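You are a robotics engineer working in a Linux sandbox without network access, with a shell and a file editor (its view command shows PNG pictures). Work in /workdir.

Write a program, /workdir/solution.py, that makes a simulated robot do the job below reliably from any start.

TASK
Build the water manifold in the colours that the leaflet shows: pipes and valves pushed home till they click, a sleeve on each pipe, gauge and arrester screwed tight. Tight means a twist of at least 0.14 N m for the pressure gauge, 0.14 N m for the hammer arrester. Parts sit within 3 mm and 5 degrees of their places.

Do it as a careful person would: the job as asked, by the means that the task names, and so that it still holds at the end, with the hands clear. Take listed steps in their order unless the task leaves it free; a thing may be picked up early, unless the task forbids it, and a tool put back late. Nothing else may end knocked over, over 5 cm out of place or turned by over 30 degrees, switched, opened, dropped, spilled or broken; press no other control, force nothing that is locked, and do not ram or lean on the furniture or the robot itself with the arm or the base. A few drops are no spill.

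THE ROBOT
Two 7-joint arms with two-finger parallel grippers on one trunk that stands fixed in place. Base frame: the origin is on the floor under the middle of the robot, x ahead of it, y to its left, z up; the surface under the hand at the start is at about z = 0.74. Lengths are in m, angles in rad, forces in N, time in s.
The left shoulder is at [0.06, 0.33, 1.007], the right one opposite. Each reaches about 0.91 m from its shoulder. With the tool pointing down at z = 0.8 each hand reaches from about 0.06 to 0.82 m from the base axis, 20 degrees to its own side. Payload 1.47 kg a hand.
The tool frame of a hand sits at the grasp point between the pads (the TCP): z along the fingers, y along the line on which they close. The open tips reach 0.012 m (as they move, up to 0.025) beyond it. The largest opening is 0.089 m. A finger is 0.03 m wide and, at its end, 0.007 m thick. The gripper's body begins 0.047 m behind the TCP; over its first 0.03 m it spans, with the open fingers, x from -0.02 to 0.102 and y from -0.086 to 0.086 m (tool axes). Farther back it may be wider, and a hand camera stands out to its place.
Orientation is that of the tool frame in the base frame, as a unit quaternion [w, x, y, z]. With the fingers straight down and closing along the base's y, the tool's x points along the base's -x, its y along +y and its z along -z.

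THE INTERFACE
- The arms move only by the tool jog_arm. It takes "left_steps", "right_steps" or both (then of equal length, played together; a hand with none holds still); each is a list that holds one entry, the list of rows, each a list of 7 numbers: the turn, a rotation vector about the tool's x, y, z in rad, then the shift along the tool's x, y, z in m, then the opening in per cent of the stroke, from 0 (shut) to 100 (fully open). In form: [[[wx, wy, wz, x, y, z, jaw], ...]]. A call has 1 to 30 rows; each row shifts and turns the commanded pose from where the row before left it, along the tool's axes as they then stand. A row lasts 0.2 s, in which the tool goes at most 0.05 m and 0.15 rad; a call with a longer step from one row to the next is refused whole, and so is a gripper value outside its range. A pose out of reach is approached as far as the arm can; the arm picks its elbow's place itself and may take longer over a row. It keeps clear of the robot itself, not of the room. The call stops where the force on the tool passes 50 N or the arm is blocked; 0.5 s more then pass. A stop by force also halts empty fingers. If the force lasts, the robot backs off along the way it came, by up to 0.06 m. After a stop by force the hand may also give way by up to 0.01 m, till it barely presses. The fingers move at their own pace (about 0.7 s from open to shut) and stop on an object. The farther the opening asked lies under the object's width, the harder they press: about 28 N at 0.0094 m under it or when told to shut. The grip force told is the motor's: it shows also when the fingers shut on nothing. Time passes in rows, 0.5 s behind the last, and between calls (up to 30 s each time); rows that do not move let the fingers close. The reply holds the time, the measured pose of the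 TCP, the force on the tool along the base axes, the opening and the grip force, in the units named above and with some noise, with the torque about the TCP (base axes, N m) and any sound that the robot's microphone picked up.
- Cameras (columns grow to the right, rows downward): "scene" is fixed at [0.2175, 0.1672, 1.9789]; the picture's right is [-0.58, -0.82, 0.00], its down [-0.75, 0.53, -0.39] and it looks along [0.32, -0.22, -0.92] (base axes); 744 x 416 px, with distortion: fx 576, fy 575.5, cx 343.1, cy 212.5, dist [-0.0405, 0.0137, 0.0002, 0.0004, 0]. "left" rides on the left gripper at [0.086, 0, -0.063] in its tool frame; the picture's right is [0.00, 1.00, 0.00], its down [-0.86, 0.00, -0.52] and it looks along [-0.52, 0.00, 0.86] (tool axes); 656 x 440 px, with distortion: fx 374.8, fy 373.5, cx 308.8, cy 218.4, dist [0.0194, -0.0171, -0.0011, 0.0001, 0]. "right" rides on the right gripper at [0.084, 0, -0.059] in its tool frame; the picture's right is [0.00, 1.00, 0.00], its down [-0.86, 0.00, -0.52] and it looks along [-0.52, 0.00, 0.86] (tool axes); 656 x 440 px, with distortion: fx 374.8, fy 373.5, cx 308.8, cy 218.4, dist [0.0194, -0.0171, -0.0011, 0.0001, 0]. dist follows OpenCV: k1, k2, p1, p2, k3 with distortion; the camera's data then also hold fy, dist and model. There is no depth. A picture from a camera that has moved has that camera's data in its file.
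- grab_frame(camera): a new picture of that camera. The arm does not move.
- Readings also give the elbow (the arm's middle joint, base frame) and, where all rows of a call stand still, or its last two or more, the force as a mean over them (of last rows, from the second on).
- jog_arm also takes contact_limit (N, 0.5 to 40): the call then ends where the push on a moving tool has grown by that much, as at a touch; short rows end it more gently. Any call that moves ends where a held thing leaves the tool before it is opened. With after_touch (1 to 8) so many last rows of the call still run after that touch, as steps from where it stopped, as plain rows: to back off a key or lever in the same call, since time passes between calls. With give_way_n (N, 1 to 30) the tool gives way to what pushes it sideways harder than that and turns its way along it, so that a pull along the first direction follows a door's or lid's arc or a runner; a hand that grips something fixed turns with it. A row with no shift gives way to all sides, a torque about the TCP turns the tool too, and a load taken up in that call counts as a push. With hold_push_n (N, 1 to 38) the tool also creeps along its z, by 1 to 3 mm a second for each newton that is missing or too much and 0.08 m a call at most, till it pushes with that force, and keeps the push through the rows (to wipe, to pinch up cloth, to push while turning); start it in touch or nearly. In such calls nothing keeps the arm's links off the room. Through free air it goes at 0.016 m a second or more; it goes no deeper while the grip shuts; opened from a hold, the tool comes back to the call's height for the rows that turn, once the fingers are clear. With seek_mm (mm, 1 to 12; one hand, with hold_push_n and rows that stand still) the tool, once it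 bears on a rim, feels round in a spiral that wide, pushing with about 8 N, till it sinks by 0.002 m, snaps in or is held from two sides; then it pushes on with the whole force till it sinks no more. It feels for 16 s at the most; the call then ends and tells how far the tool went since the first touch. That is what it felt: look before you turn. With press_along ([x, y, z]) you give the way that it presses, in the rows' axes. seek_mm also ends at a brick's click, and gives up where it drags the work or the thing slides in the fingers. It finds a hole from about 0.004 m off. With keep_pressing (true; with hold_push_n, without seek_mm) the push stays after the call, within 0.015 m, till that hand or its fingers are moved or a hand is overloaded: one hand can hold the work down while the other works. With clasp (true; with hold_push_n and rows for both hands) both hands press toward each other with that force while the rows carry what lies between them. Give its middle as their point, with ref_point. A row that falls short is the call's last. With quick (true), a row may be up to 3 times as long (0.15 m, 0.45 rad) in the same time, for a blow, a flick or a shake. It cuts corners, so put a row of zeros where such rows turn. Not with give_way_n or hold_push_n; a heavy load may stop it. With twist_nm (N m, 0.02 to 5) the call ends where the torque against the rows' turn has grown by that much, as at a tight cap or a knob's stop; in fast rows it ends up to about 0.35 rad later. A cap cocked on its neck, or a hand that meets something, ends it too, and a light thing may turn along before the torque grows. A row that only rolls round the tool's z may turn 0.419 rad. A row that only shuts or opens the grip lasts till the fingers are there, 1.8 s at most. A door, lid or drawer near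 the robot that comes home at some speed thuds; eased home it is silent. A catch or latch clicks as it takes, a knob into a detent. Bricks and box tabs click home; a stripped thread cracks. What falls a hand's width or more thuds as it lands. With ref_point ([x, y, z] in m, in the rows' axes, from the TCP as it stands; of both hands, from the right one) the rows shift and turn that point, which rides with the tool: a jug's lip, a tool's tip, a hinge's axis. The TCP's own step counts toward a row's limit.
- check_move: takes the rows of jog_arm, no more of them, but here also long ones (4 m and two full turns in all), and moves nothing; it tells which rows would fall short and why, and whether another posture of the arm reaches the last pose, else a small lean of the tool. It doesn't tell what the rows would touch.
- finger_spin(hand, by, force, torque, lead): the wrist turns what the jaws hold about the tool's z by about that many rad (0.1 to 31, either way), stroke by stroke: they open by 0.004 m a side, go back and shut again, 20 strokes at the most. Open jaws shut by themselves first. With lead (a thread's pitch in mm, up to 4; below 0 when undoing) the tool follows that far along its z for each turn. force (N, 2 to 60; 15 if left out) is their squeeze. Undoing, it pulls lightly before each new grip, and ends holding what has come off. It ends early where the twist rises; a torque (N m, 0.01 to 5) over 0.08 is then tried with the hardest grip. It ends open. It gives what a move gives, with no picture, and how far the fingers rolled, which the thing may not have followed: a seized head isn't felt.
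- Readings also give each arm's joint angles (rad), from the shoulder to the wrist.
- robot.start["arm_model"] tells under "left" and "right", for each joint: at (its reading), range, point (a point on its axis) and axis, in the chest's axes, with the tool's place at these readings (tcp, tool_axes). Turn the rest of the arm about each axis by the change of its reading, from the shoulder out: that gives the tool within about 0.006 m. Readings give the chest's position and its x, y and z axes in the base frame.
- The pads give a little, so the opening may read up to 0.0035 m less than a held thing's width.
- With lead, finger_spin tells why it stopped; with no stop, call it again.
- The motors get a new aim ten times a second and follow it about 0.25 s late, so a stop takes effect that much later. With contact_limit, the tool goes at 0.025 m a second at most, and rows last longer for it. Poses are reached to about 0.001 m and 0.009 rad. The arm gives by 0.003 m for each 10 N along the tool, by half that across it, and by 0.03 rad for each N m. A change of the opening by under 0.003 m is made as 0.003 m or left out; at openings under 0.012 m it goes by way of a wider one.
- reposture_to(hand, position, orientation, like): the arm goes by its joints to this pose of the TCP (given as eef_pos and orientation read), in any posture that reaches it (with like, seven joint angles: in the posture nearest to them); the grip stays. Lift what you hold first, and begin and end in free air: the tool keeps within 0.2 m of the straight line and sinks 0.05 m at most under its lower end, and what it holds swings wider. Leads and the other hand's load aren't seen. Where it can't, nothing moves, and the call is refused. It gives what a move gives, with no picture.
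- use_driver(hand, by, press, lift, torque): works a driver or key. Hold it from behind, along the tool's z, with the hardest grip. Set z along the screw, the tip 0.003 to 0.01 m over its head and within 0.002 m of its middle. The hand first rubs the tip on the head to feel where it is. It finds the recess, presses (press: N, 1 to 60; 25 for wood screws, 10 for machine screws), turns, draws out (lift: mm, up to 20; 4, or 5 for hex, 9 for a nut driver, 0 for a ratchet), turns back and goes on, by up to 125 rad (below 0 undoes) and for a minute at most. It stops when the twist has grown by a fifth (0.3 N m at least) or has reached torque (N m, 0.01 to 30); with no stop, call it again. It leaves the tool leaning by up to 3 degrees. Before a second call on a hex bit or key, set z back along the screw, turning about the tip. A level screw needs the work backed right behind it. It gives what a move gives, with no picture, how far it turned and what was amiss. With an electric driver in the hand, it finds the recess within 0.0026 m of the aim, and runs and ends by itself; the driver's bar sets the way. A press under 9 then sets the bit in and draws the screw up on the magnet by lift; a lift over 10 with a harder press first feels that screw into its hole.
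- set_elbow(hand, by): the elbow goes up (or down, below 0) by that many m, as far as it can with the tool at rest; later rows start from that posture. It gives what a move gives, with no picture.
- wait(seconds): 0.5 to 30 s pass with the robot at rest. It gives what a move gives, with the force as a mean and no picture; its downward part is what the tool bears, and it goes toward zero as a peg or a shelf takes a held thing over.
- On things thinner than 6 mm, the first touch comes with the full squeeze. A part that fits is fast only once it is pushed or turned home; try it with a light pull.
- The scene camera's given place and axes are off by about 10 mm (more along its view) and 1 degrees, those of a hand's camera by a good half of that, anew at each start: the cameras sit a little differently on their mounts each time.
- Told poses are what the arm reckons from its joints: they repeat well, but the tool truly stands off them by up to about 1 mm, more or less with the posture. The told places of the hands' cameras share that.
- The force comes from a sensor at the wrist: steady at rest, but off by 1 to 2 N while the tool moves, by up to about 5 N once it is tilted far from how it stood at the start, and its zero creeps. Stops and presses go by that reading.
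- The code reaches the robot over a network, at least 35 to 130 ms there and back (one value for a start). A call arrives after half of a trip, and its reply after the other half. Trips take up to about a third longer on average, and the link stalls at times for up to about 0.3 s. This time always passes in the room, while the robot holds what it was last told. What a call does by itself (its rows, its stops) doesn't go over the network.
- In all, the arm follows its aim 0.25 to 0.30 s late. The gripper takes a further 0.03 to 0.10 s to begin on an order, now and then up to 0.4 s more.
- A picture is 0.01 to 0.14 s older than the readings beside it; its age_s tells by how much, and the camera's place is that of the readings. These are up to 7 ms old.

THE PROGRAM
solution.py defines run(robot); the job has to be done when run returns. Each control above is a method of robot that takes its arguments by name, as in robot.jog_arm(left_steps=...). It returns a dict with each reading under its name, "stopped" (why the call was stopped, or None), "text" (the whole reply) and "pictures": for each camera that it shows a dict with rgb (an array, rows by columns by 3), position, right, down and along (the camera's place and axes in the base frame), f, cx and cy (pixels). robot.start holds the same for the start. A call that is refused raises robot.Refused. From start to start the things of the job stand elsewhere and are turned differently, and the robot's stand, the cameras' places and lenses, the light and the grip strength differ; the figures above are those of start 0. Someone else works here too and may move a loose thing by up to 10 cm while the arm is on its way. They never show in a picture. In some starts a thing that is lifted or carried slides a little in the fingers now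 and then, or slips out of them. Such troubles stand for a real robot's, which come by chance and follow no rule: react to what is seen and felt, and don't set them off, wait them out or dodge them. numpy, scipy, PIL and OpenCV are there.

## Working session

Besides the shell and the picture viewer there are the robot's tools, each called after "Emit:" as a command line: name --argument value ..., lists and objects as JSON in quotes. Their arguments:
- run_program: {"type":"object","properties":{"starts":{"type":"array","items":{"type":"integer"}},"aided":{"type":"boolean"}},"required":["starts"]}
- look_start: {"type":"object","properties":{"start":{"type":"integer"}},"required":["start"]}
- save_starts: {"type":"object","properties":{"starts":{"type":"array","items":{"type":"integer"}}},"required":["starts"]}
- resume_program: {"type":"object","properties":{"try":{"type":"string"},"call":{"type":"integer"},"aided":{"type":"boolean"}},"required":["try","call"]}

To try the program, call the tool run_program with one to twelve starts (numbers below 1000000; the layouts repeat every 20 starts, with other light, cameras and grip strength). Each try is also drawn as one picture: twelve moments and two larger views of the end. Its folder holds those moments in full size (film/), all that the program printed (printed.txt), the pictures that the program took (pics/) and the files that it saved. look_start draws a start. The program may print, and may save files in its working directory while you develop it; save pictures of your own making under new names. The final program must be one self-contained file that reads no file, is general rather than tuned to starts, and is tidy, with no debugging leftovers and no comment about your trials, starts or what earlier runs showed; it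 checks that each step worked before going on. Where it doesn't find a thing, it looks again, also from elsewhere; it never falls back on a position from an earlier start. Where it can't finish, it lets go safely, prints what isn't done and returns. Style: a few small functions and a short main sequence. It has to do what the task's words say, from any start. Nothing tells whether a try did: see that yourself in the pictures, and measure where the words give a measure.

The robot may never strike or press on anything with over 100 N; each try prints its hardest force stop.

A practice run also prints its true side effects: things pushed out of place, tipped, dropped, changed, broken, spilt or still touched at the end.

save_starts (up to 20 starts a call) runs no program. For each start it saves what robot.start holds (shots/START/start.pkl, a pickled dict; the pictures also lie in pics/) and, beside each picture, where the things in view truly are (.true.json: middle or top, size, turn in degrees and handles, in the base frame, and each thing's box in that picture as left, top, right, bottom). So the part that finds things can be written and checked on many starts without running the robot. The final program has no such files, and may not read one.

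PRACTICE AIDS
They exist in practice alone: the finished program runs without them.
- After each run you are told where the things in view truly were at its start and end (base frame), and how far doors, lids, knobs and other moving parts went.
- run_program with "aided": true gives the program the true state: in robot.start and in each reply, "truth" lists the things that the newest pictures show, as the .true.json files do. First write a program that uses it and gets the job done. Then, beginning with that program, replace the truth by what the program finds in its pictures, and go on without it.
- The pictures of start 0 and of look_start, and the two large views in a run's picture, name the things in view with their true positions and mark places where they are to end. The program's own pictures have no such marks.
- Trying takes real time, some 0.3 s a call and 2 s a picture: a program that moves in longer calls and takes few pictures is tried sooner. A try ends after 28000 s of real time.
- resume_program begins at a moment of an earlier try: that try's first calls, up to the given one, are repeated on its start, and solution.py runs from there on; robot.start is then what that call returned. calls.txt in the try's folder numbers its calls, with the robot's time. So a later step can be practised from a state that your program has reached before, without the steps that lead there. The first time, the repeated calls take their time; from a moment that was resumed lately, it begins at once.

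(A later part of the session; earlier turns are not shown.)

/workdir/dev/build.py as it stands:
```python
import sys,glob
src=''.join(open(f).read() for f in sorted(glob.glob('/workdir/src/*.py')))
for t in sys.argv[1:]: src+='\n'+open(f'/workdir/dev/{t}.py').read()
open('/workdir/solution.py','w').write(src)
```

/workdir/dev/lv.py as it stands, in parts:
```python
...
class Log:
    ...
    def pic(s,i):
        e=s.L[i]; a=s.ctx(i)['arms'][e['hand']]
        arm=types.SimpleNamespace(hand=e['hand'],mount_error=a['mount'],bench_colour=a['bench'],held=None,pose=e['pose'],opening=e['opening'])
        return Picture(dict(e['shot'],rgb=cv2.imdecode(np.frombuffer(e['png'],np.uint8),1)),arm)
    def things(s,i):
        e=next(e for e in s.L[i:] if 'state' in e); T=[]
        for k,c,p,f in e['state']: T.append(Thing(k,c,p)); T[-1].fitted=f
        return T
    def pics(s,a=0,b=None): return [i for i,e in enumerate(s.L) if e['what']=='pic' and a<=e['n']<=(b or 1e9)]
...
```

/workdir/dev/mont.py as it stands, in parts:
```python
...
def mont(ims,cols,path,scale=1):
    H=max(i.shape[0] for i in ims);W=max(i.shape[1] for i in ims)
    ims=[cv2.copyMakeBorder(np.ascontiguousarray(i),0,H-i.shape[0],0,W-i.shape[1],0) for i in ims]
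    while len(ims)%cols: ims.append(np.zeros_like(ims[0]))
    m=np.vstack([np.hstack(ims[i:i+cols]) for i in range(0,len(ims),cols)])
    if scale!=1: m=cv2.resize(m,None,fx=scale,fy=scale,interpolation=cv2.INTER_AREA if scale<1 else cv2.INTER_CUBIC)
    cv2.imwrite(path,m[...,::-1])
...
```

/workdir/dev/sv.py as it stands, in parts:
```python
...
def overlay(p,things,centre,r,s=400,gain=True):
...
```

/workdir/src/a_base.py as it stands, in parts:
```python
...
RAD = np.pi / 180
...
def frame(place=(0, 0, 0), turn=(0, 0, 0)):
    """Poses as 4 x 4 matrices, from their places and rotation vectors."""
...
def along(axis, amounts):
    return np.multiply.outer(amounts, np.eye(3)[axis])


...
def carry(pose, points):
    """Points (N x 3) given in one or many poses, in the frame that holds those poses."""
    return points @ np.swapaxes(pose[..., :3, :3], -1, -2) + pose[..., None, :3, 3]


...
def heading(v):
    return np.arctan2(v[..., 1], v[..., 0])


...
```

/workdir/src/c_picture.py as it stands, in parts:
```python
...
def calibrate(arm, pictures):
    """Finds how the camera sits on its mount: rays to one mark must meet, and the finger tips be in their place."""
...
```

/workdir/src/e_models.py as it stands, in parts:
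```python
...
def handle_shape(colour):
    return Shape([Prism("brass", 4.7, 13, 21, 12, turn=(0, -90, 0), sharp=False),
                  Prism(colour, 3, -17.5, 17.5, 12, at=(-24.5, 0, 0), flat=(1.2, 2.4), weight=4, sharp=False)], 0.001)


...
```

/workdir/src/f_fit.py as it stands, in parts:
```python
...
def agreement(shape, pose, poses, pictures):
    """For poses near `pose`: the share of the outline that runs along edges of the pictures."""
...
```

```bash
cd /workdir/dev; cat redet.py; export OMP_NUM_THREADS=1; time python3 redet.py 17 "[112]"; cat > x.py <<'EOF'
from lv import *
g=Log(17,113)
for h in ('left','right'):
    idx=[i for i in g.pics() if g.L[i]['hand']==h][:6]
    P=[g.pic(i) for i in idx]; arm=P[0].arm; was=arm.mount_error.copy()
    for p in P: p.arm=arm
    arm.mount_error=np.zeros(6); calibrate(arm,P); print(was*1000,arm.mount_error*1000)
EOF
python3 x.py
```

```text
"""first survey of logged runs, detected anew: redet.py RUN [starts]"""
from lv import *
import resource
for k in eval(sys.argv[2]):
    g=Log(sys.argv[1],k); P=[g.pic(j) for j in g.pics()[:12]]; tr=g.L[0]['rep'].get('truth'); del g; found=[]; out=[]; t0=time.time()
    for kind,col in [('board',None),('leaflet',None),('rack',None)]+[('pipe',c) for c in('red','blue') for _ in range(3)]+[('gauge',None),('arrester',None)]+[('valve',c) for c in('red','blue') for _ in range(3)]+[('sleeve',c) for c in('green','green','yellow','orange','white','white')]:
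        t=Thing(kind,col); locate(t,P,[f for f in found if f.pose is not None]); found.append(t)
        out.append('MISSING '+kind if t.pose is None else f'{kind[0]}{t.match(P)*100:.0f}/{agreement(t.shape,t.pose,t.pose[None],P)[0]*100:.0f}')
    out.append('| spur')
    for kind,col in [('gauge',None),('arrester',None),('valve','red'),('pipe','red'),('sleeve','orange'),('sleeve','white')]:
        t=Thing(kind,col); locate(t,P,found)
        if t.pose is not None: out.append(f'{kind[0]}{(col or " ")[0]}{t.match(P)*100:.0f}/{agreement(t.shape,t.pose,t.pose[None],P)[0]*100:.0f}{t.pose[:3,3]}')
    err=[min(np.linalg.norm((f.pose@[-.0075*(f.kind=='valve'),0,0,1])[:3]-t['centre']) for f in found if f.kind in t['name'] and f.pose is not None)*1000 for t in tr or []]
    print(k,' '.join(out),'err %.1f'%max(err+[0]),'%.0fs'%(time.time()-t0),resource.getrusage(0).ru_maxrss//1000,flush=True)
112 b53/65 l89/57 r55/82 p45/73 p40/80 p50/81 p47/77 p48/84 p42/82 g29/70 a83/68 v72/69 v56/60 v77/72 v73/56 v65/58 v72/60 s81/80 s68/79 s51/89 s64/80 s74/72 s58/80 | spur so29/69[0.607 0.034 0.757] err 1.4 64s 426
[ 6.293  1.591 -0.276 -4.124  8.924 -2.76 ] [ 6.294  1.585 -0.257 -4.139  8.929 -2.75 ]
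[-0.086 -0.488 -1.875 -8.864 -8.686 -5.967] [-0.266 -0.388 -1.745 -8.648 -8.374 -6.038]
real	1m4.396s
user	1m3.727s
sys	0m0.675s
```

```bash
cd /workdir; python3 dev/build.py t_log; free -m; df -h /workdir | tail -1
```

```text
               total        used        free      shared  buff/cache   available
Mem:            3984         334        3381          13         498        3650
Swap:              0           0           0
/dev/vda        252G  5.7G   76G   8% /
```

Emit:
run_program --starts '[212,205,207,202,219,203]'

```text
start 212: the program ran to its end; ended at 1738 s after 941 calls; force stops 0; side effects: none; picture: runs/018_start212/film.png
truly, at the start (base frame, m): marker sleeve middle [0.778, 0.264, 0.75], turned -36.0 degrees; marker sleeve middle [0.74, 0.325, 0.75], turned -121.0 degrees; marker sleeve middle [0.472, 0.053, 0.75], turned 109.0 degrees; marker sleeve middle [0.671, 0.408, 0.75], turned 14.0 degrees; marker sleeve middle [0.491, 0.156, 0.75], turned -166.0 degrees; marker sleeve middle [0.676, 0.498, 0.75], turned -137.0 degrees; pipe stub middle [0.54, 0.392, 0.793], turned -87.0 degrees; pipe stub middle [0.543, 0.344, 0.793], turned -87.0 degrees; pipe stub middle [0.546, 0.296, 0.793], turned -87.0 degrees; pipe stub middle [0.596, 0.395, 0.793], turned -87.0 degrees; pipe stub middle [0.599, 0.347, 0.793], turned -87.0 degrees; pipe stub middle [0.602, 0.299, 0.793], turned -87.0 degrees; shut-off valve middle [0.419, -0.079, 0.751], turned -81.0 degrees; shut-off valve middle [0.747, -0.403, 0.751], turned 141.0 degrees; shut-off valve middle [0.601, -0.185, 0.751], turned 95.0 degrees; shut-off valve middle [0.449, -0.338, 0.751], turned -165.0 degrees
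truly, at the end (base frame, m): marker sleeve middle [0.595, 0.13, 0.835], turned -54.0 degrees; marker sleeve middle [0.685, 0.009, 0.835], turned -160.0 degrees; marker sleeve middle [0.685, 0.13, 0.835], turned -40.0 degrees; marker sleeve middle [0.685, 0.07, 0.835], turned -131.0 degrees; marker sleeve middle [0.595, 0.07, 0.835], turned -179.0 degrees; pipe stub middle [0.595, 0.13, 0.846], turned -61.0 degrees; pipe stub middle [0.685, 0.13, 0.846], turned -65.0 degrees; pipe stub middle [0.685, 0.07, 0.846], turned -102.0 degrees; pipe stub middle [0.685, 0.01, 0.846], turned -144.0 degrees; shut-off valve middle [0.587, 0.13, 0.902], turned -91.0 degrees; shut-off valve middle [0.587, 0.01, 0.902], turned -91.0 degrees; shut-off valve middle [0.587, 0.07, 0.902], turned -90.0 degrees; shut-off valve middle [0.677, 0.01, 0.902], turned -89.0 degrees; shut-off valve middle [0.677, 0.13, 0.902], turned -89.0 degrees; shut-off valve middle [0.677, 0.07, 0.902], turned -91.0 degrees; pressure gauge middle [0.595, -0.065, 0.824], turned 155.0 degrees
arrester: it is not where it was
The manifold is built.

start 205: the program ran to its end; ended at 2356 s after 1312 calls; force stops 0; side effects: none; picture: runs/018_start205/film.png
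truly, at the start (base frame, m): marker sleeve middle [0.759, 0.039, 0.75], turned 82.0 degrees; marker sleeve middle [0.4, 0.139, 0.75], turned 144.0 degrees; marker sleeve middle [0.435, 0.278, 0.75], turned 94.0 degrees; marker sleeve middle [0.81, 0.292, 0.75], turned 21.0 degrees; marker sleeve middle [0.796, -0.088, 0.75], turned 179.0 degrees; marker sleeve middle [0.443, 0.191, 0.75], turned -80.0 degrees; pipe stub middle [0.541, 0.419, 0.793], turned -84.0 degrees; pipe stub middle [0.546, 0.371, 0.793], turned -84.0 degrees; pipe stub middle [0.551, 0.323, 0.793], turned -84.0 degrees; pipe stub middle [0.596, 0.425, 0.793], turned -84.0 degrees; pipe stub middle [0.602, 0.377, 0.793], turned -84.0 degrees; pipe stub middle [0.607, 0.329, 0.793], turned -84.0 degrees; shut-off valve middle [0.493, -0.378, 0.751], turned -147.0 degrees; shut-off valve middle [0.655, -0.482, 0.751], turned -176.0 degrees; shut-off valve middle [0.43, -0.2, 0.751], turned -62.0 degrees; shut-off valve middle [0.758, 0.133, 0.751], turned 142.0 degrees
truly, at the end (base frame, m): marker sleeve middle [0.685, 0.13, 0.835], turned 67.0 degrees; marker sleeve middle [0.685, 0.01, 0.835], turned 132.0 degrees; marker sleeve middle [0.595, 0.13, 0.835], turned -30.0 degrees; marker sleeve middle [0.685, 0.07, 0.835], turned -179.0 degrees; marker sleeve middle [0.595, 0.07, 0.835], turned -82.0 degrees; pipe stub middle [0.595, 0.13, 0.846], turned -168.0 degrees; pipe stub middle [0.595, 0.07, 0.846], turned -84.0 degrees; pipe stub middle [0.685, 0.13, 0.846], turned -54.0 degrees; pipe stub middle [0.685, 0.07, 0.846], turned 166.0 degrees; pipe stub middle [0.685, 0.01, 0.846], turned -131.0 degrees; shut-off valve middle [0.587, 0.07, 0.902], turned -91.0 degrees; shut-off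 valve middle [0.587, 0.01, 0.902], turned -90.0 degrees; shut-off valve middle [0.587, 0.13, 0.902], turned -90.0 degrees; shut-off valve middle [0.677, 0.13, 0.902], turned -91.0 degrees; shut-off valve middle [0.677, 0.07, 0.902], turned -90.0 degrees; shut-off valve middle [0.677, 0.01, 0.902], turned -91.0 degrees
red valve: it slipped out of the fingers
red valve: it slipped out of the fingers
blue valve: it slipped out of the fingers
blue valve: it slipped out of the fingers
The manifold is built.

start 207: the program ran to its end; ended at 2206 s after 1195 calls; force stops 0; side effects: none; picture: runs/018_start207/film.png
truly, at the start (base frame, m): marker sleeve middle [0.519, 0.381, 0.75], turned -155.0 degrees; marker sleeve middle [0.511, 0.082, 0.75], turned 173.0 degrees; marker sleeve middle [0.673, 0.456, 0.75], turned -99.0 degrees; marker sleeve middle [0.559, 0.117, 0.75], turned 52.0 degrees; marker sleeve middle [0.794, 0.29, 0.75], turned -64.0 degrees; marker sleeve middle [0.73, 0.487, 0.75], turned 68.0 degrees; pipe stub middle [0.607, 0.329, 0.793], turned -90.0 degrees; pipe stub middle [0.607, 0.281, 0.793], turned -90.0 degrees; pipe stub middle [0.607, 0.233, 0.793], turned -90.0 degrees; pipe stub middle [0.663, 0.329, 0.793], turned -90.0 degrees; pipe stub middle [0.663, 0.281, 0.793], turned -90.0 degrees; pipe stub middle [0.663, 0.233, 0.793], turned -90.0 degrees; shut-off valve middle [0.563, 0.02, 0.751], turned 158.0 degrees; shut-off valve middle [0.709, -0.404, 0.751], turned -115.0 degrees; shut-off valve middle [0.802, -0.238, 0.751], turned 175.0 degrees; shut-off valve middle [0.657, -0.486, 0.751], turned 129.0 degrees
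truly, at the end (base frame, m): marker sleeve middle [0.735, 0.08, 0.835], turned -161.0 degrees; marker sleeve middle [0.735, -0.04, 0.835], turned -156.0 degrees; marker sleeve middle [0.645, 0.08, 0.835], turned 0.0 degrees; marker sleeve middle [0.735, 0.02, 0.835], turned -107.0 degrees; marker sleeve middle [0.645, 0.02, 0.835], turned 6.0 degrees; shut-off valve middle [0.637, 0.08, 0.902], turned -90.0 degrees; shut-off valve middle [0.637, -0.04, 0.902], turned -90.0 degrees; shut-off valve middle [0.637, 0.02, 0.902], turned -90.0 degrees; shut-off valve middle [0.727, -0.04, 0.902], turned -89.0 degrees; shut-off valve middle [0.727, 0.08, 0.902], turned -90.0 degrees; shut-off valve middle [0.727, 0.02, 0.902], turned -90.0 degrees; pressure gauge middle [0.645, -0.115, 0.824], turned 14.0 degrees; hammer arrester middle [0.735, -0.115, 0.853], turned -88.0 degrees
gauge: it slipped out of the fingers
red valve: it slipped out of the fingers
blue valve: it slipped out of the fingers
The manifold is built.

start 202: the program ran to its end; ended at 2107 s after 1209 calls; force stops 0; side effects: none; picture: runs/018_start202/film.png
truly, at the start (base frame, m): marker sleeve middle [0.775, -0.078, 0.75], turned 119.0 degrees; marker sleeve middle [0.446, 0.274, 0.75], turned 17.0 degrees; marker sleeve middle [0.614, 0.161, 0.75], turned 75.0 degrees; marker sleeve middle [0.737, 0.188, 0.75], turned 120.0 degrees; marker sleeve middle [0.727, 0.247, 0.75], turned 144.0 degrees; marker sleeve middle [0.687, 0.165, 0.75], turned 8.0 degrees; pipe stub middle [0.537, 0.325, 0.793], turned -91.0 degrees; pipe stub middle [0.535, 0.277, 0.793], turned -91.0 degrees; pipe stub middle [0.534, 0.229, 0.793], turned -91.0 degrees; pipe stub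 middle [0.593, 0.324, 0.793], turned -91.0 degrees; pipe stub middle [0.591, 0.276, 0.793], turned -91.0 degrees; pipe stub middle [0.59, 0.228, 0.793], turned -91.0 degrees; shut-off valve middle [0.391, -0.294, 0.751], turned -31.0 degrees; shut-off valve middle [0.569, -0.27, 0.751], turned 155.0 degrees; shut-off valve middle [0.858, -0.317, 0.751], turned -124.0 degrees; shut-off valve middle [0.909, -0.46, 0.751], turned 70.0 degrees
truly, at the end (base frame, m): marker sleeve middle [0.685, 0.029, 0.835], turned 160.0 degrees; marker sleeve middle [0.595, -0.03, 0.835], turned -3.0 degrees; marker sleeve middle [0.595, -0.09, 0.835], turned -76.0 degrees; marker sleeve middle [0.595, 0.03, 0.835], turned 64.0 degrees; marker sleeve middle [0.685, -0.03, 0.835], turned 163.0 degrees; marker sleeve middle [0.685, -0.091, 0.835], turned 105.0 degrees; pipe stub middle [0.595, 0.03, 0.846], turned 166.0 degrees; pipe stub middle [0.595, -0.03, 0.846], turned -87.0 degrees; pipe stub middle [0.595, -0.09, 0.846], turned -141.0 degrees; pipe stub middle [0.685, 0.03, 0.846], turned -54.0 degrees; shut-off valve middle [0.587, -0.03, 0.902], turned -90.0 degrees; shut-off valve middle [0.587, 0.03, 0.902], turned -91.0 degrees; shut-off valve middle [0.587, -0.09, 0.902], turned -90.0 degrees; shut-off valve middle [0.677, -0.09, 0.902], turned -92.0 degrees; shut-off valve middle [0.677, 0.03, 0.902], turned -91.0 degrees; shut-off valve middle [0.677, -0.03, 0.902], turned -91.0 degrees
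arrester: it slipped out of the fingers
green sleeve: it slipped out of the fingers
blue valve: it sits badly in the fingers
The manifold is built.

start 219: the program ran to its end; ended at 1941 s after 1033 calls; force stops 0; side effects: none; picture: runs/018_start219/film.png
truly, at the start (base frame, m): marker sleeve middle [0.417, -0.105, 0.75], turned 107.0 degrees; marker sleeve middle [0.442, 0.317, 0.75], turned 44.0 degrees; marker sleeve middle [0.795, -0.105, 0.75], turned 8.0 degrees; marker sleeve middle [0.731, 0.298, 0.75], turned 89.0 degrees; marker sleeve middle [0.743, 0.375, 0.75], turned 94.0 degrees; marker sleeve middle [0.788, 0.067, 0.75], turned 110.0 degrees; pipe stub middle [0.559, 0.234, 0.793], turned -96.0 degrees; pipe stub middle [0.554, 0.186, 0.793], turned -96.0 degrees; pipe stub middle [0.549, 0.138, 0.793], turned -96.0 degrees; pipe stub middle [0.615, 0.228, 0.793], turned -96.0 degrees; pipe stub middle [0.61, 0.18, 0.793], turned -96.0 degrees; pipe stub middle [0.605, 0.132, 0.793], turned -96.0 degrees; shut-off valve middle [0.531, -0.279, 0.753], turned -9.0 degrees; shut-off valve middle [0.388, -0.229, 0.751], turned 161.0 degrees; shut-off valve middle [0.426, -0.345, 0.751], turned 19.0 degrees; shut-off valve middle [0.755, -0.387, 0.751], turned 61.0 degrees
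truly, at the end (base frame, m): marker sleeve middle [0.595, -0.02, 0.835], turned 122.0 degrees; marker sleeve middle [0.595, -0.08, 0.835], turned 12.0 degrees; marker sleeve middle [0.595, -0.14, 0.835], turned -48.0 degrees; marker sleeve middle [0.685, -0.02, 0.835], turned 68.0 degrees; marker sleeve middle [0.685, -0.08, 0.835], turned 33.0 degrees; marker sleeve middle [0.685, -0.14, 0.835], turned 70.0 degrees; pipe stub middle [0.595, -0.02, 0.846], turned -49.0 degrees; pipe stub middle [0.595, -0.08, 0.846], turned -59.0 degrees; pipe stub middle [0.595, -0.14, 0.846], turned -87.0 degrees; pipe stub middle [0.685, -0.02, 0.846], turned 16.0 degrees; pipe stub middle [0.685, -0.14, 0.846], turned -64.0 degrees; shut-off valve middle [0.587, -0.08, 0.902], turned -91.0 degrees; shut-off valve middle [0.587, -0.02, 0.902], turned -90.0 degrees; shut-off valve middle [0.587, -0.14, 0.902], turned -90.0 degrees; shut-off valve middle [0.677, -0.08, 0.902], turned -89.0 degrees; shut-off valve middle [0.677, -0.14, 0.902], turned -90.0 degrees
red valve: it slipped out of the fingers
red valve: it slipped out of the fingers
The manifold is built.

start 203: the program ran to its end; ended at 2069 s after 1171 calls; force stops 0; side effects: none; picture: runs/018_start203/film.png
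truly, at the start (base frame, m): marker sleeve middle [0.462, 0.028, 0.75], turned -170.0 degrees; marker sleeve middle [0.438, 0.286, 0.75], turned 174.0 degrees; marker sleeve middle [0.762, -0.076, 0.75], turned 53.0 degrees; marker sleeve middle [0.804, 0.378, 0.75], turned 117.0 degrees; marker sleeve middle [0.728, 0.331, 0.75], turned 118.0 degrees; marker sleeve middle [0.572, 0.414, 0.75], turned 69.0 degrees; pipe stub middle [0.584, 0.27, 0.793], turned -89.0 degrees; pipe stub middle [0.585, 0.222, 0.793], turned -89.0 degrees; pipe stub middle [0.585, 0.174, 0.793], turned -89.0 degrees; pipe stub middle [0.64, 0.271, 0.793], turned -89.0 degrees; pipe stub middle [0.641, 0.223, 0.793], turned -89.0 degrees; pipe stub middle [0.641, 0.175, 0.793], turned -89.0 degrees; shut-off valve middle [0.402, -0.235, 0.751], turned 64.0 degrees; shut-off valve middle [0.465, -0.33, 0.751], turned 116.0 degrees; shut-off valve middle [0.756, -0.44, 0.751], turned -66.0 degrees; shut-off valve middle [0.592, -0.328, 0.751], turned 152.0 degrees
truly, at the end (base frame, m): marker sleeve middle [0.595, 0.03, 0.835], turned -169.0 degrees; marker sleeve middle [0.685, -0.091, 0.835], turned -103.0 degrees; marker sleeve middle [0.595, -0.09, 0.835], turned 154.0 degrees; marker sleeve middle [0.685, 0.03, 0.835], turned 77.0 degrees; marker sleeve middle [0.685, -0.03, 0.835], turned 59.0 degrees; marker sleeve middle [0.595, -0.03, 0.835], turned 25.0 degrees; pipe stub middle [0.595, 0.03, 0.846], turned -27.0 degrees; pipe stub middle [0.685, 0.03, 0.846], turned -72.0 degrees; pipe stub middle [0.685, -0.03, 0.846], turned -49.0 degrees; shut-off valve middle [0.587, 0.03, 0.902], turned -91.0 degrees; shut-off valve middle [0.587, -0.03, 0.902], turned -91.0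 degrees; shut-off valve middle [0.587, -0.09, 0.902], turned -91.0 degrees; shut-off valve middle [0.677, -0.09, 0.902], turned -90.0 degrees; shut-off valve middle [0.677, 0.03, 0.902], turned -90.0 degrees; shut-off valve middle [0.677, -0.03, 0.902], turned -94.0 degrees; pressure gauge middle [0.595, -0.165, 0.824], turned -160.0 degrees
orange sleeve: it is not where it was
green sleeve: it slipped out of the fingers
red valve: it slipped out of the fingers
red valve: the fingers met something
blue valve: it slipped out of the fingers
The manifold is built.
```

```bash
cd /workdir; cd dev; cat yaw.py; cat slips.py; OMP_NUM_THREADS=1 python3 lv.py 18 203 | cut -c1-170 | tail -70
```

```text
from lv import *
from acc import true_of
def yaw(T): return np.degrees(heading(T[:3,0]))
for k in eval(sys.argv[2]):
    g=Log(sys.argv[1],k)
    print('==',k,'board yaw %.1f'%yaw(g.L[-1]['state'][0][2]))
    for i,e in enumerate(g.L):
        if e['what']=='in' and e['name']=='find_handle':
            j=next(j for j in range(i+1,len(g.L)) if g.L[j]['what'] in('out','exc') and g.L[j]['name']==e['name']); o=g.L[j]; h=e['args'][0]
            s=[x for x in g.L[i:j] if x['what']=='settle'][0]; a,b=s['a'],s['b']
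            t=true_of(g,j,'valve',a)
            if t and np.linalg.norm(np.array(t['centre'])-a[:3,3])>.02: t=None
            T=o['arms'][h]['pose']
            later=[x for x in g.L[j:] if x['what']=='call' and x['name']=='grab_frame' for x in x['rep'].get('truth') or [] if 'valve' in x['name'] and np.linalg.norm(np.array(x['centre'])-a[:3,3]+(.0075,0,0))<.006]
            nx=next(x for x in g.L[j:] if x['what']=='in' and x['name'] in('finish','take','find_handle','survey'))['name']
            print(k,s['n'],h[0],e['args'][1][0],np.round(a[:2,3],3),'cam%.0f'%((np.degrees(heading(T[:3,0]))-yaw(a)+180)%360-180),'prior %.1f'%yaw(a),'-> %.1f (%.2f)'%(yaw(b),s['like']),*(('TRUE',(t['yaw']+90+180)%360-180,'tilt',t['tilt'],np.round((b[:3,3]-.0075*b[:3,0]-t['centre'])*1000,1)) if t else ()),nx,'END',later and later[-1]['yaw']+90)
from lv import *
for run,ks in eval(sys.argv[1]):
  for k in ks:
    g=Log(run,k)
    for i,e in enumerate(g.L):
        if e['what']=='exc' and e['name']=='work_on' and 'slipped' in e['text']:
            j=max(j for j in range(i) if g.L[j]['what']=='out' and g.L[j]['name']=='take'); tk=g.L[j]
            h=next(h for h in tk['arms'] if tk['arms'][h]['held'] is not None); n=tk['arms'][h]['held']
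            C=[c for c in g.L[j:i] if c['what']=='call']
            after=next((x['state'][n][2] for x in g.L[i:] if x['what']=='out' and x['name']=='survey'),None)
            print(run,k,e['n'],tk['state'][n][:2],'from',np.round(tk['state'][n][2][:3,3],2),' '.join(f"{c['name'][:3]}{np.round(c['rep'].get(h+'_eef_pos',[0]),2)}".replace(' ',',') for c in C),'=> found',None if after is None else np.round(after[:3,3],2))
297 ===== ['red pipe']
297 -- red pipe left final cost 0.4 w 16.0 op 32.0 grip [ 3. -1. 36.] [-0.17  0.04 -0.98]
333    finish None
333 ===== ['blue pipe']
333 -- blue pipe left final cost 0.1 w 16.0 op 32.0 grip [-0. -0. 36.] [ 0. -0. -1.]
369    finish None
369 ===== ['blue pipe']
369 -- blue pipe left final cost 0.1 w 16.0 op 32.0 grip [ 0.  0. 36.] [-0. -0. -1.]
403    finish None
403 ===== ['blue pipe']
403 -- blue pipe left final cost 0.0 w 16.0 op 32.0 grip [-0. -0. 36.] [ 0.  0. -1.]
435    finish None
435 ===== ['white sleeve']
435 -- white sleeve left final cost 0.8 w 23.0 op 39.0 grip [-1.  3. 18.] [ 0.04 -0.17 -0.98]
456    finish None
456 ===== ['yellow sleeve']
456 -- yellow sleeve left final cost 0.8 w 23.0 op 39.0 grip [ 3.  1. 18.] [-0.17 -0.04 -0.98]
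477    finish None
477 ===== ['green sleeve']
477 -- green sleeve left final cost 1.4 w 23.0 op 39.0 grip [ 4. -4. 20.] [-0.24  0.24 -0.94]
487   EXC work_on Setback('it slipped out of the fingers')
534 ===== ['green sleeve']
534 -- green sleeve right final cost 0.9 w 23.0 op 39.0 grip [-0. -0. 16.] [ 0.  0. -1.]
555    finish None
555 ===== ['white sleeve']
555 -- white sleeve right final cost 0.6 w 23.0 op 39.0 grip [-0.  0. 16.] [ 0.  0. -1.]
576    finish None
576 ===== ['green sleeve']
576 -- green sleeve left final cost 0.7 w 23.0 op 39.0 grip [-0. -0. 16.] [ 0.  0. -1.]
599    finish None
599 ===== ['orange sleeve']
599 -- orange sleeve right final cost 0.6 w 23.0 op 39.0 grip [ 0. -0. 16.] [-0. -0. -1.]
622    finish None
622 ===== ['red valve']
622 -- red valve right stop [0.43  0.115 0.754] z-0.0 cost 3.6 w 41.8 op 57.8 grip [ -3. -16.  -0.] [-0.28  0.96 -0.  ]
642 -- red valve right stop [ 0.43  -0.115  0.775] z1.0 cost 2.3 w 41.8 op 57.8 grip [ -3. -17.  10.] [-0.19  0.68 -0.71]
651   EXC set_down Setback('it slipped out of the fingers')
651   EXC work_on Setback('it slipped out of the fingers')
704 ===== ['red valve']
704 -- red valve left stop [ 0.49  -0.235  0.775] z1.0 cost 2.8 w 27.0 op 43.0 grip [ 5. 17. 35.] [-0.24 -0.83 -0.5 ]
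712   EXC take Setback('the fingers met something')
712   EXC work_on Setback('the fingers met something')
756 ===== ['red valve']
756 -- red valve left stop [ 0.49  -0.235  0.775] z1.0 cost 2.9 w 41.8 op 57.8 grip [-3. 17. 19.] [-0.24 -0.83 -0.5 ]
778 -- red valve right final cost 0.9 w 27.1 op 43.1 grip [-3.  1. 28.] [ 0.16 -0.06 -0.98]
817    finish None
817 ===== ['red valve']
817 -- red valve right stop [0.43  0.115 0.775] z1.0 cost 2.7 w 41.8 op 57.8 grip [ -2. -18.   7.] [-0.24  0.83 -0.5 ]
839 -- red valve left final cost 0.6 w 27.0 op 43.0 grip [-3.  0. 28.] [ 0.17 -0.   -0.98]
877    finish None
877 ===== ['red valve']
877 -- red valve right stop [ 0.49  -0.235  0.775] z1.0 cost 5.2 w 27.0 op 43.0 grip [  5. -19.  38.] [-0.24  0.83 -0.5 ]
899 -- red valve right final cost 0.5 w 27.0 op 43.0 grip [-3.  0. 28.] [ 0.17 -0.   -0.98]
934    finish None
934 ===== ['blue valve']
934 -- blue valve right stop [0.43  0.115 0.775] z1.0 cost 2.6 w 41.8 op 57.8 grip [ -2. -20.  11.] [-0.24  0.83 -0.5 ]
957 -- blue valve right final cost 0.3 w 27.1 op 43.1 grip [-0.  0. 28.] [ 0.  0. -1.]
995    finish None
995 ===== ['blue valve']
995 -- blue valve right stop [0.43  0.115 0.775] z1.0 cost 2.3 w 41.8 op 57.8 grip [ -2. -18.   7.] [-0.24  0.83 -0.5 ]
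1018 -- blue valve left final cost 0.5 w 27.0 op 43.0 grip [-0.  0. 28.] [ 0. -0. -1.]
1057    finish None
1057 ===== ['blue valve']
1057 -- blue valve right stop [0.43  0.115 0.775] z1.0 cost 2.5 w 41.8 op 57.8 grip [ -2. -18.   7.] [-0.24  0.83 -0.5 ]
1066   EXC set_down Setback('it slipped out of the fingers')
1066   EXC work_on Setback('it slipped out of the fingers')
1109 ===== ['blue valve']
1109 -- blue valve right stop [0.43  0.115 0.775] z1.0 cost 2.8 w 41.8 op 57.8 grip [ -2. -18.  19.] [-0.24  0.83 -0.5 ]
1130 -- blue valve left final cost 0.7 w 27.0 op 43.0 grip [-3.  0. 28.] [ 0.17 -0.   -0.98]
1167    finish None
```

View /workdir/runs/018_start203/film.png

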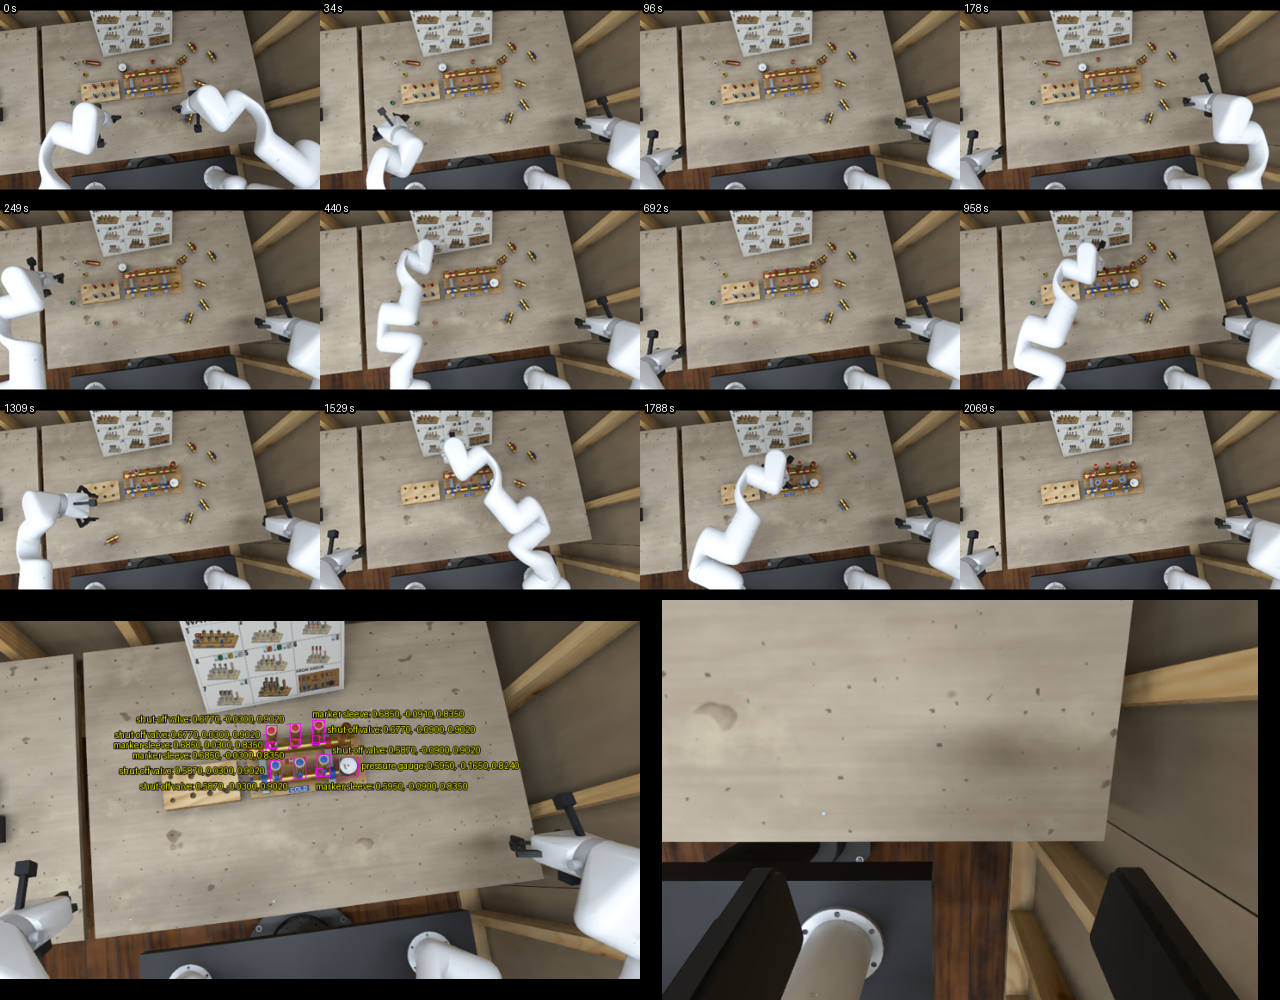

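```bash
cd /workdir/dev; export OMP_NUM_THREADS=1; python3 yaw.py 18 "[203,202,205,207,212,219]" | cut -c1-120; python3 lv.py 18 203 839 877 | cut -c1-200
```

```text
== 203 board yaw 0.0
203 805 r r [0.685 0.03 ] cam-35 prior 0.0 -> -0.1 (0.59) finish END []
203 866 l r [ 0.684 -0.03 ] cam-1 prior 0.0 -> -1.6 (0.48) finish END []
203 923 r r [ 0.684 -0.09 ] cam-5 prior 0.0 -> -0.4 (0.57) finish END []
203 984 l b [0.593 0.03 ] cam-43 prior 0.0 -> -0.7 (0.79) finish END []
203 1047 r b [ 0.594 -0.03 ] cam48 prior 0.0 -> -1.3 (0.59) finish END []
203 1156 l b [ 0.594 -0.09 ] cam-11 prior 0.0 -> -0.8 (0.70) finish END []
== 202 board yaw -0.1
202 769 l r [0.684 0.03 ] cam-4 prior -0.1 -> -0.9 (0.56) finish END []
202 837 l r [ 0.685 -0.03 ] cam11 prior -0.1 -> -1.1 (0.40) finish END []
202 919 r r [ 0.684 -0.091] cam82 prior -0.1 -> -2.0 (0.58) finish END []
202 1073 r b [0.594 0.029] cam19 prior -0.1 -> -0.6 (0.69) finish END []
202 1142 r b [ 0.594 -0.031] cam71 prior -0.1 -> -0.4 (0.60) finish END []
202 1196 r b [ 0.594 -0.09 ] cam11 prior -0.1 -> -0.3 (0.69) finish END []
== 205 board yaw -0.2
205 682 l r [0.684 0.131] cam-21 prior -0.2 -> -2.8 (0.51) take END []
205 697 l r [0.684 0.131] cam-16 prior -0.2 -> -0.2 (0.60) finish END []
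205 838 l r [0.685 0.069] cam38 prior -0.2 -> -12.6 (0.44) take END []
205 853 l r [0.685 0.07 ] cam10 prior -0.2 -> 0.1 (0.38) finish END []
205 919 l r [0.684 0.011] cam-18 prior -0.2 -> -0.6 (0.69) finish END []
205 999 l b [0.595 0.132] cam-74 prior -0.2 -> -0.2 (0.74) finish END []
205 1233 r b [0.594 0.069] cam50 prior -0.2 -> -0.4 (0.53) finish END []
205 1297 l b [0.595 0.011] cam-33 prior -0.2 -> 0.1 (0.77) finish END []
== 207 board yaw 0.3
207 628 l r [0.735 0.08 ] cam-12 prior 0.3 -> -3.4 (0.60) take END []
207 643 l r [0.735 0.08 ] cam3 prior 0.3 -> 0.0 (0.56) finish END []
207 790 l r [0.734 0.021] cam-70 prior 0.3 -> 10.5 (0.47) take END []
207 808 r r [0.735 0.02 ] cam23 prior 0.3 -> 0.2 (0.38) finish END []
207 887 r r [ 0.735 -0.04 ] cam31 prior 0.3 -> 0.6 (0.54) finish END []
207 1026 l b [0.645 0.08 ] cam1 prior 0.3 -> 0.1 (0.66) finish END []
207 1107 r b [0.645 0.021] cam-29 prior 0.3 -> -10.8 (0.54) take END []
207 1122 r b [0.645 0.02 ] cam38 prior 0.3 -> 0.7 (0.59) finish END []
207 1179 r b [ 0.645 -0.039] cam1 prior 0.3 -> 0.5 (0.63) finish END []
== 212 board yaw 0.3
212 603 l r [0.684 0.131] cam-6 prior 0.3 -> 0.8 (0.52) finish END []
212 665 l r [0.684 0.071] cam-24 prior 0.3 -> -0.9 (0.54) finish END []
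212 724 l r [0.684 0.011] cam1 prior 0.3 -> 1.1 (0.70) finish END []
212 784 l b [0.595 0.13 ] cam-49 prior 0.3 -> -0.4 (0.79) finish END []
212 844 l b [0.594 0.071] cam-28 prior 0.3 -> -0.1 (0.68) finish END []
212 927 l b [0.594 0.011] cam-16 prior 0.3 -> -0.6 (0.78) finish END []
== 219 board yaw 0.1
219 578 r r [ 0.685 -0.019] cam-47 prior 0.1 -> 0.0 (0.65) finish END []
219 764 r r [ 0.685 -0.081] cam67 prior 0.1 -> 0.4 (0.45) finish END []
219 821 r r [ 0.685 -0.141] cam33 prior 0.1 -> -5.6 (0.52) take END []
219 836 r r [ 0.684 -0.141] cam14 prior 0.1 -> 0.2 (0.56) finish END []
219 897 l b [ 0.594 -0.02 ] cam-39 prior 0.1 -> 0.1 (0.76) finish END []
219 963 r b [ 0.595 -0.081] cam26 prior 0.1 -> -0.7 (0.50) finish END []
219 1020 r b [ 0.595 -0.14 ] cam20 prior 0.1 -> -0.2 (0.62) finish END []
839   PIC 1589
839     settle 0.78 [0.8 1.3 0. ]
839    confirm 0.0013205753898311023
839 -- red valve left final cost 0.6 w 27.0 op 43.0 grip [-3.  0. 28.] [ 0.17 -0.   -0.98]
840 1570s r rep   [565.7 -18.  974.4] y-148 l50 F [0. 0. 0.] o88.7 
841 1572s r rep   [ 578.4 -229.4 1120.1] y-161 l42 F [0. 0. 0.] o88.7 
842 1574s r rep   [ 329.9 -478.8 1099.7] y180 l17 F [0. 0. 0.] o88.7 
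843 1576s l rep   [429.4 118.2 861.5] y120 l10 F [0. 0. 0.] o88.7 
844 1578s l jog 1r [0. 0. 0.]  [429.3 119.3 862.7] y120 l10 F [1. 0. 0.] o88.7 
845   PIC 1602
845     settle 0.80 [-0.8  1.   0. ]
845    confirm 0.00098518477219256
846 1580s l jog 5r [-1.3  0.2 -0.2]  [428.3 120.3 862.6] y120 l10 F [1. 0. 0.] o42.9 
847 1583s l jog 13r [-10.4  -0.   59.1] {'contact_limit': 4} [428.4 120.2 803.4] y120 l10 F [1. 0. 0.] o42.9 
848 1584s l jog 1r [0. 0. 0.]  [428.4 120.2 803.5] y120 l10 F [1. 0. 0.] o26.7 
849 1586s l jog 5r [ 10.3  -0.1 -59.9]  [428.  120.6 864.2] y120 l10 F [ 1.  0. -1.] o26.7 
850 1588s l rep   [ 427.9  -40.  1004.4] y120 l15 F [ 1.  0. -1.] o26.7 
851 1590s l rep   [651.  -29.4 969.3] y180 l10 F [ 1. -0. -0.] o26.7 
852 1591s l jog 1r [0. 0. 0.]  [650.5 -29.5 969.3] y180 l10 F [ 1.  0. -0.] o26.7 
853   PIC 1618
853     settle 0.63 [-0.4 -0.  -0.7]
853     settle 0.63 [-0.1  0.  -0.6]
853     settle 0.87 [ 0.5 -0.4  0. ]
854 1593s l rep   [ 668.3  -30.8 1014.8] y180 l11 F [ 1.  0. -1.] o26.7 
855 1594s l rep   [682.1 -30.5 978.9] y180 l10 F [ 1. -0. -0.] o26.7 
856 1595s l jog 4r [-3.  -0.  17.7] {'contact_limit': 4} [681.7 -30.1 959.4] y180 l10 F [ 1.  0. -1.] o26.7 
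857 1598s l jog 11r [-2.  -0.  11.8] {'contact_limit': 3} [681.  -30.4 947.1] y180 l10 F [ 0. -1. -1.] o26.7 
858 1599s l jog 3r [-1.9 -0.  11.3] {'contact_limit': 4} [681.  -30.5 935.3] y180 l10 F [ 1. -0. -0.] o26.7 
859 1600s l jog 1r [0. 0. 0.]  [681.4 -30.1 935.2] y180 l10 F [1. 0. 0.] o36.5 
860 1602s l jog 4r [ 10.    0.2 -58.8]  [680.9 -30.  994.5] y180 l10 F [1. 0. 0.] o36.5 
861 1603s l jog 1r [0. 0. 0.]  [680.5 -30.3 995.2] y180 l10 F [1. 0. 0.] o88.7 
862 1604s l jog 1r [0. 0. 0.]  [680.5 -30.3 995.2] y180 l10 F [1. 0. 0.] o88.7 
863   PIC 1638
863     settle 0.61 [ 0.4 -0.   0. ]
863    confirm 0.00035239699484201914
864 1607s l rep   [605.2 -28.7 991.6] y179 l22 F [1. 0. 0.] o88.7 
865 1608s l jog 1r [0. 0. 0.]  [606.  -28.6 991.7] y179 l22 F [ 1.  0. -0.] o88.7 
866   PIC 1647
866     settle 0.76 [-0.3 -0.   0. ]
866    confirm 0.0003282123444836582
866     settle 0.48 [0. 0. 0.]
867 1610s l rep   [693.6 -31.8 985.5] y165 l12 F [1. 0. 0.] o88.7 
868 1612s l jog 1r [0. 0. 0.]  [693.1 -32.6 984.7] y165 l12 F [1. 0. 0.] o0.0 
869 1613s l jog 3r [-2.7  0.  12.7] {'contact_limit': 4} [693.1 -32.6 972.7] y165 l12 F [1. 0. 0.] o0.0 
870 1616s l jog 11r [-2.5 -0.  11.7] {'contact_limit': 3} [693.5 -32.5 965.7] y165 l12 F [1. 0. 1.] o0.0 stopped in row 10 (left hand): the force on the tool changed by as much as was asked; the comma
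871 1617s l jog 3r [-0.9 -0.1  4.9]  [693.7 -32.7 965.6] y165 l12 F [1. 0. 6.] o0.0 
872 1618s l jog 3r [-0.9 -0.1  4.9]  [694.6 -33.1 965.5] y165 l12 F [-0.  1. 10.] o0.0 
873 1619s l jog 3r [-1.1 -0.2  4.9]  [694.6 -32.8 965.4] y165 l13 F [ 0.  0. 15.] o0.0 
874 1620s l jog 3r [-1.  -0.1  4.9]  [695.3 -33.  965.3] y165 l13 F [ 0.  1. 20.] o0.0 
875 1622s l jog 3r [-1.1 -0.1  4.9]  [695.2 -33.2 964.4] y165 l13 F [-3.  2. 24.] o0.0 heard: snap
876 1623s l jog 4r [0. 0. 0.]  [695.2 -33.2 964.4] y165 l13 F [-3.  2. 24.] o0.0 
877 1625s l jog 5r [  8.8   0.7 -43.2]  [693.5 -31.9 984.2] y165 l12 F [ 1. -0.  0.] o0.0 
877    finish None
877 ===== ['red valve']
877 -- red valve right stop [ 0.49  -0.235  0.775] z1.0 cost 5.2 w 27.0 op 43.0 grip [  5. -19.  38.] [-0.24  0.83 -0.5 ]
```

```bash
cd /workdir/dev; export OMP_NUM_THREADS=1; python3 slips.py "[(18,[203,202,205,207,212,219])]" | cut -c1-330; cat ../runs/018_start203/printed.txt | tail; ls ../runs/018_start203
```

```text
18 203 487 ('sleeve', 'green') from [0.44 0.29 0.75] jog[0.43,0.28,0.83] rep[0.43,0.28,0.87] rep[0.53,0.2,,0.91] => found [0.43 0.22 0.75]
18 203 651 ('valve', 'red') from [0.43 0.12 0.75] jog[0.43,0.1,,0.83] rep[0.43,0.1,,0.87] => found [0.34 0.21 0.75]
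18 203 1066 ('valve', 'blue') from [ 0.75 -0.43  0.75] jog[,0.75,-0.44,,0.83] => found [ 0.77 -0.42  0.75]
18 202 157 ('arrester', None) from [0.39 0.19 0.75] jog[0.4,,0.18,0.83] => found [0.44 0.24 0.75]
18 202 542 ('sleeve', 'green') from [0.69 0.16 0.75] jog[0.68,0.16,0.83] rep[0.69,0.1,,0.91] => found [0.7  0.38 0.75]
18 205 586 ('valve', 'red') from [0.43 0.12 0.78] jog[0.43,0.12,0.86] => found [0.41 0.15 0.77]
18 205 721 ('valve', 'red') from [ 0.44 -0.01  0.75] jog[,0.45,-0.03,,0.83] rep[0.45,0.13,0.97] rep[,0.42,-0.05,,0.89] rep[,0.42,-0.08,,0.91] => found [ 0.54 -0.1   0.75]
18 205 1047 ('valve', 'blue') from [0.43 0.12 0.78] jog[0.43,0.12,0.86] => found [0.31 0.1  0.75]
18 205 1119 ('valve', 'blue') from [0.43 0.25 0.78] jog[0.43,0.25,0.86] => found [0.41 0.3  0.75]
18 207 75 ('gauge', None) from [0.57 0.47 0.77] jog[0.57,0.47,0.85] rep[0.41,0.47,0.89] => found [0.58 0.47 0.77]
18 207 688 ('valve', 'red') from [0.43 0.12 0.75] jog[0.43,0.13,0.83] rep[,0.43,-0.03,,0.97] => found [ 0.47 -0.15  0.75]
18 207 930 ('valve', 'blue') from [ 0.43 -0.01  0.75] jog[,0.42,-0.,,,,0.83] => found [ 0.43 -0.    0.75]
18 219 597 ('valve', 'red') from [ 0.75 -0.39  0.75] jog[,0.76,-0.39,,0.83] => found [ 0.75 -0.39  0.75]
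18 219 645 ('valve', 'red') from [ 0.75 -0.39  0.75] jog[,0.75,-0.38,,0.83] => found [ 0.75 -0.38  0.75]
orange sleeve: it is not where it was
green sleeve: it slipped out of the fingers
red valve: it slipped out of the fingers
red valve: the fingers met something
blue valve: it slipped out of the fingers
The manifold is built.
calls.txt
film
film.png
log.pkl
pics
printed.txt
solution.py
```

```bash
cd /workdir/dev; cat > x.py <<'EOF'
from lv import *
g=Log(18,203)
ims=[]
T=g.things(1652)
v=[t for t in T if t.kind=='valve' and t.pose is not None and abs(t.pose[1,3]+.03)<.01 and t.pose[0,3]>.68][0]
print(np.degrees(heading(v.pose[:3,0])))
idx=[1647]+[i for i in g.pics(915,925)]+[i for i in g.pics(1150,1160)]
for i in idx:
    p=g.pic(i); c=carry(v.pose,np.array([[-.0245,0,0]]))[0]
    for yaw in (-1.6,-4):
        P=frame(v.pose[:3,3],(0,0,yaw*RAD))
        ims.append(overlay(p,[(handle_shape('red'),P)],c,.03,330))
    ims.append(overlay(p,[],c,.03,330))
    P0=frame(v.pose[:3,3]); ys=np.arange(-8,4,1.)
    print(i,np.round(agreement(handle_shape('red'),P0,frame(v.pose[:3,3],along(2,ys*RAD)),[p]),2))
mont(ims[:12],3,'/workdir/tmp/m.png',1)
EOF
OMP_NUM_THREADS=1 python3 x.py
```

```text
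-1.5791114885329245
1647 [0.39 0.46 0.44 0.48 0.52 0.52 0.54 0.45 0.29 0.34 0.28 0.28]
1759 [0.1  0.15 0.25 0.3  0.32 0.31 0.22 0.13 0.08 0.04 0.08 0.03]
1768 [0.38 0.47 0.51 0.55 0.58 0.64 0.62 0.53 0.46 0.39 0.39 0.36]
2211 [0.32 0.42 0.56 0.6  0.68 0.68 0.63 0.55 0.52 0.48 0.43 0.34]
2220 [ 0.48  0.6   0.69  0.74  0.78  0.76  0.68  0.52  0.31  0.15  0.   -0.09]
```

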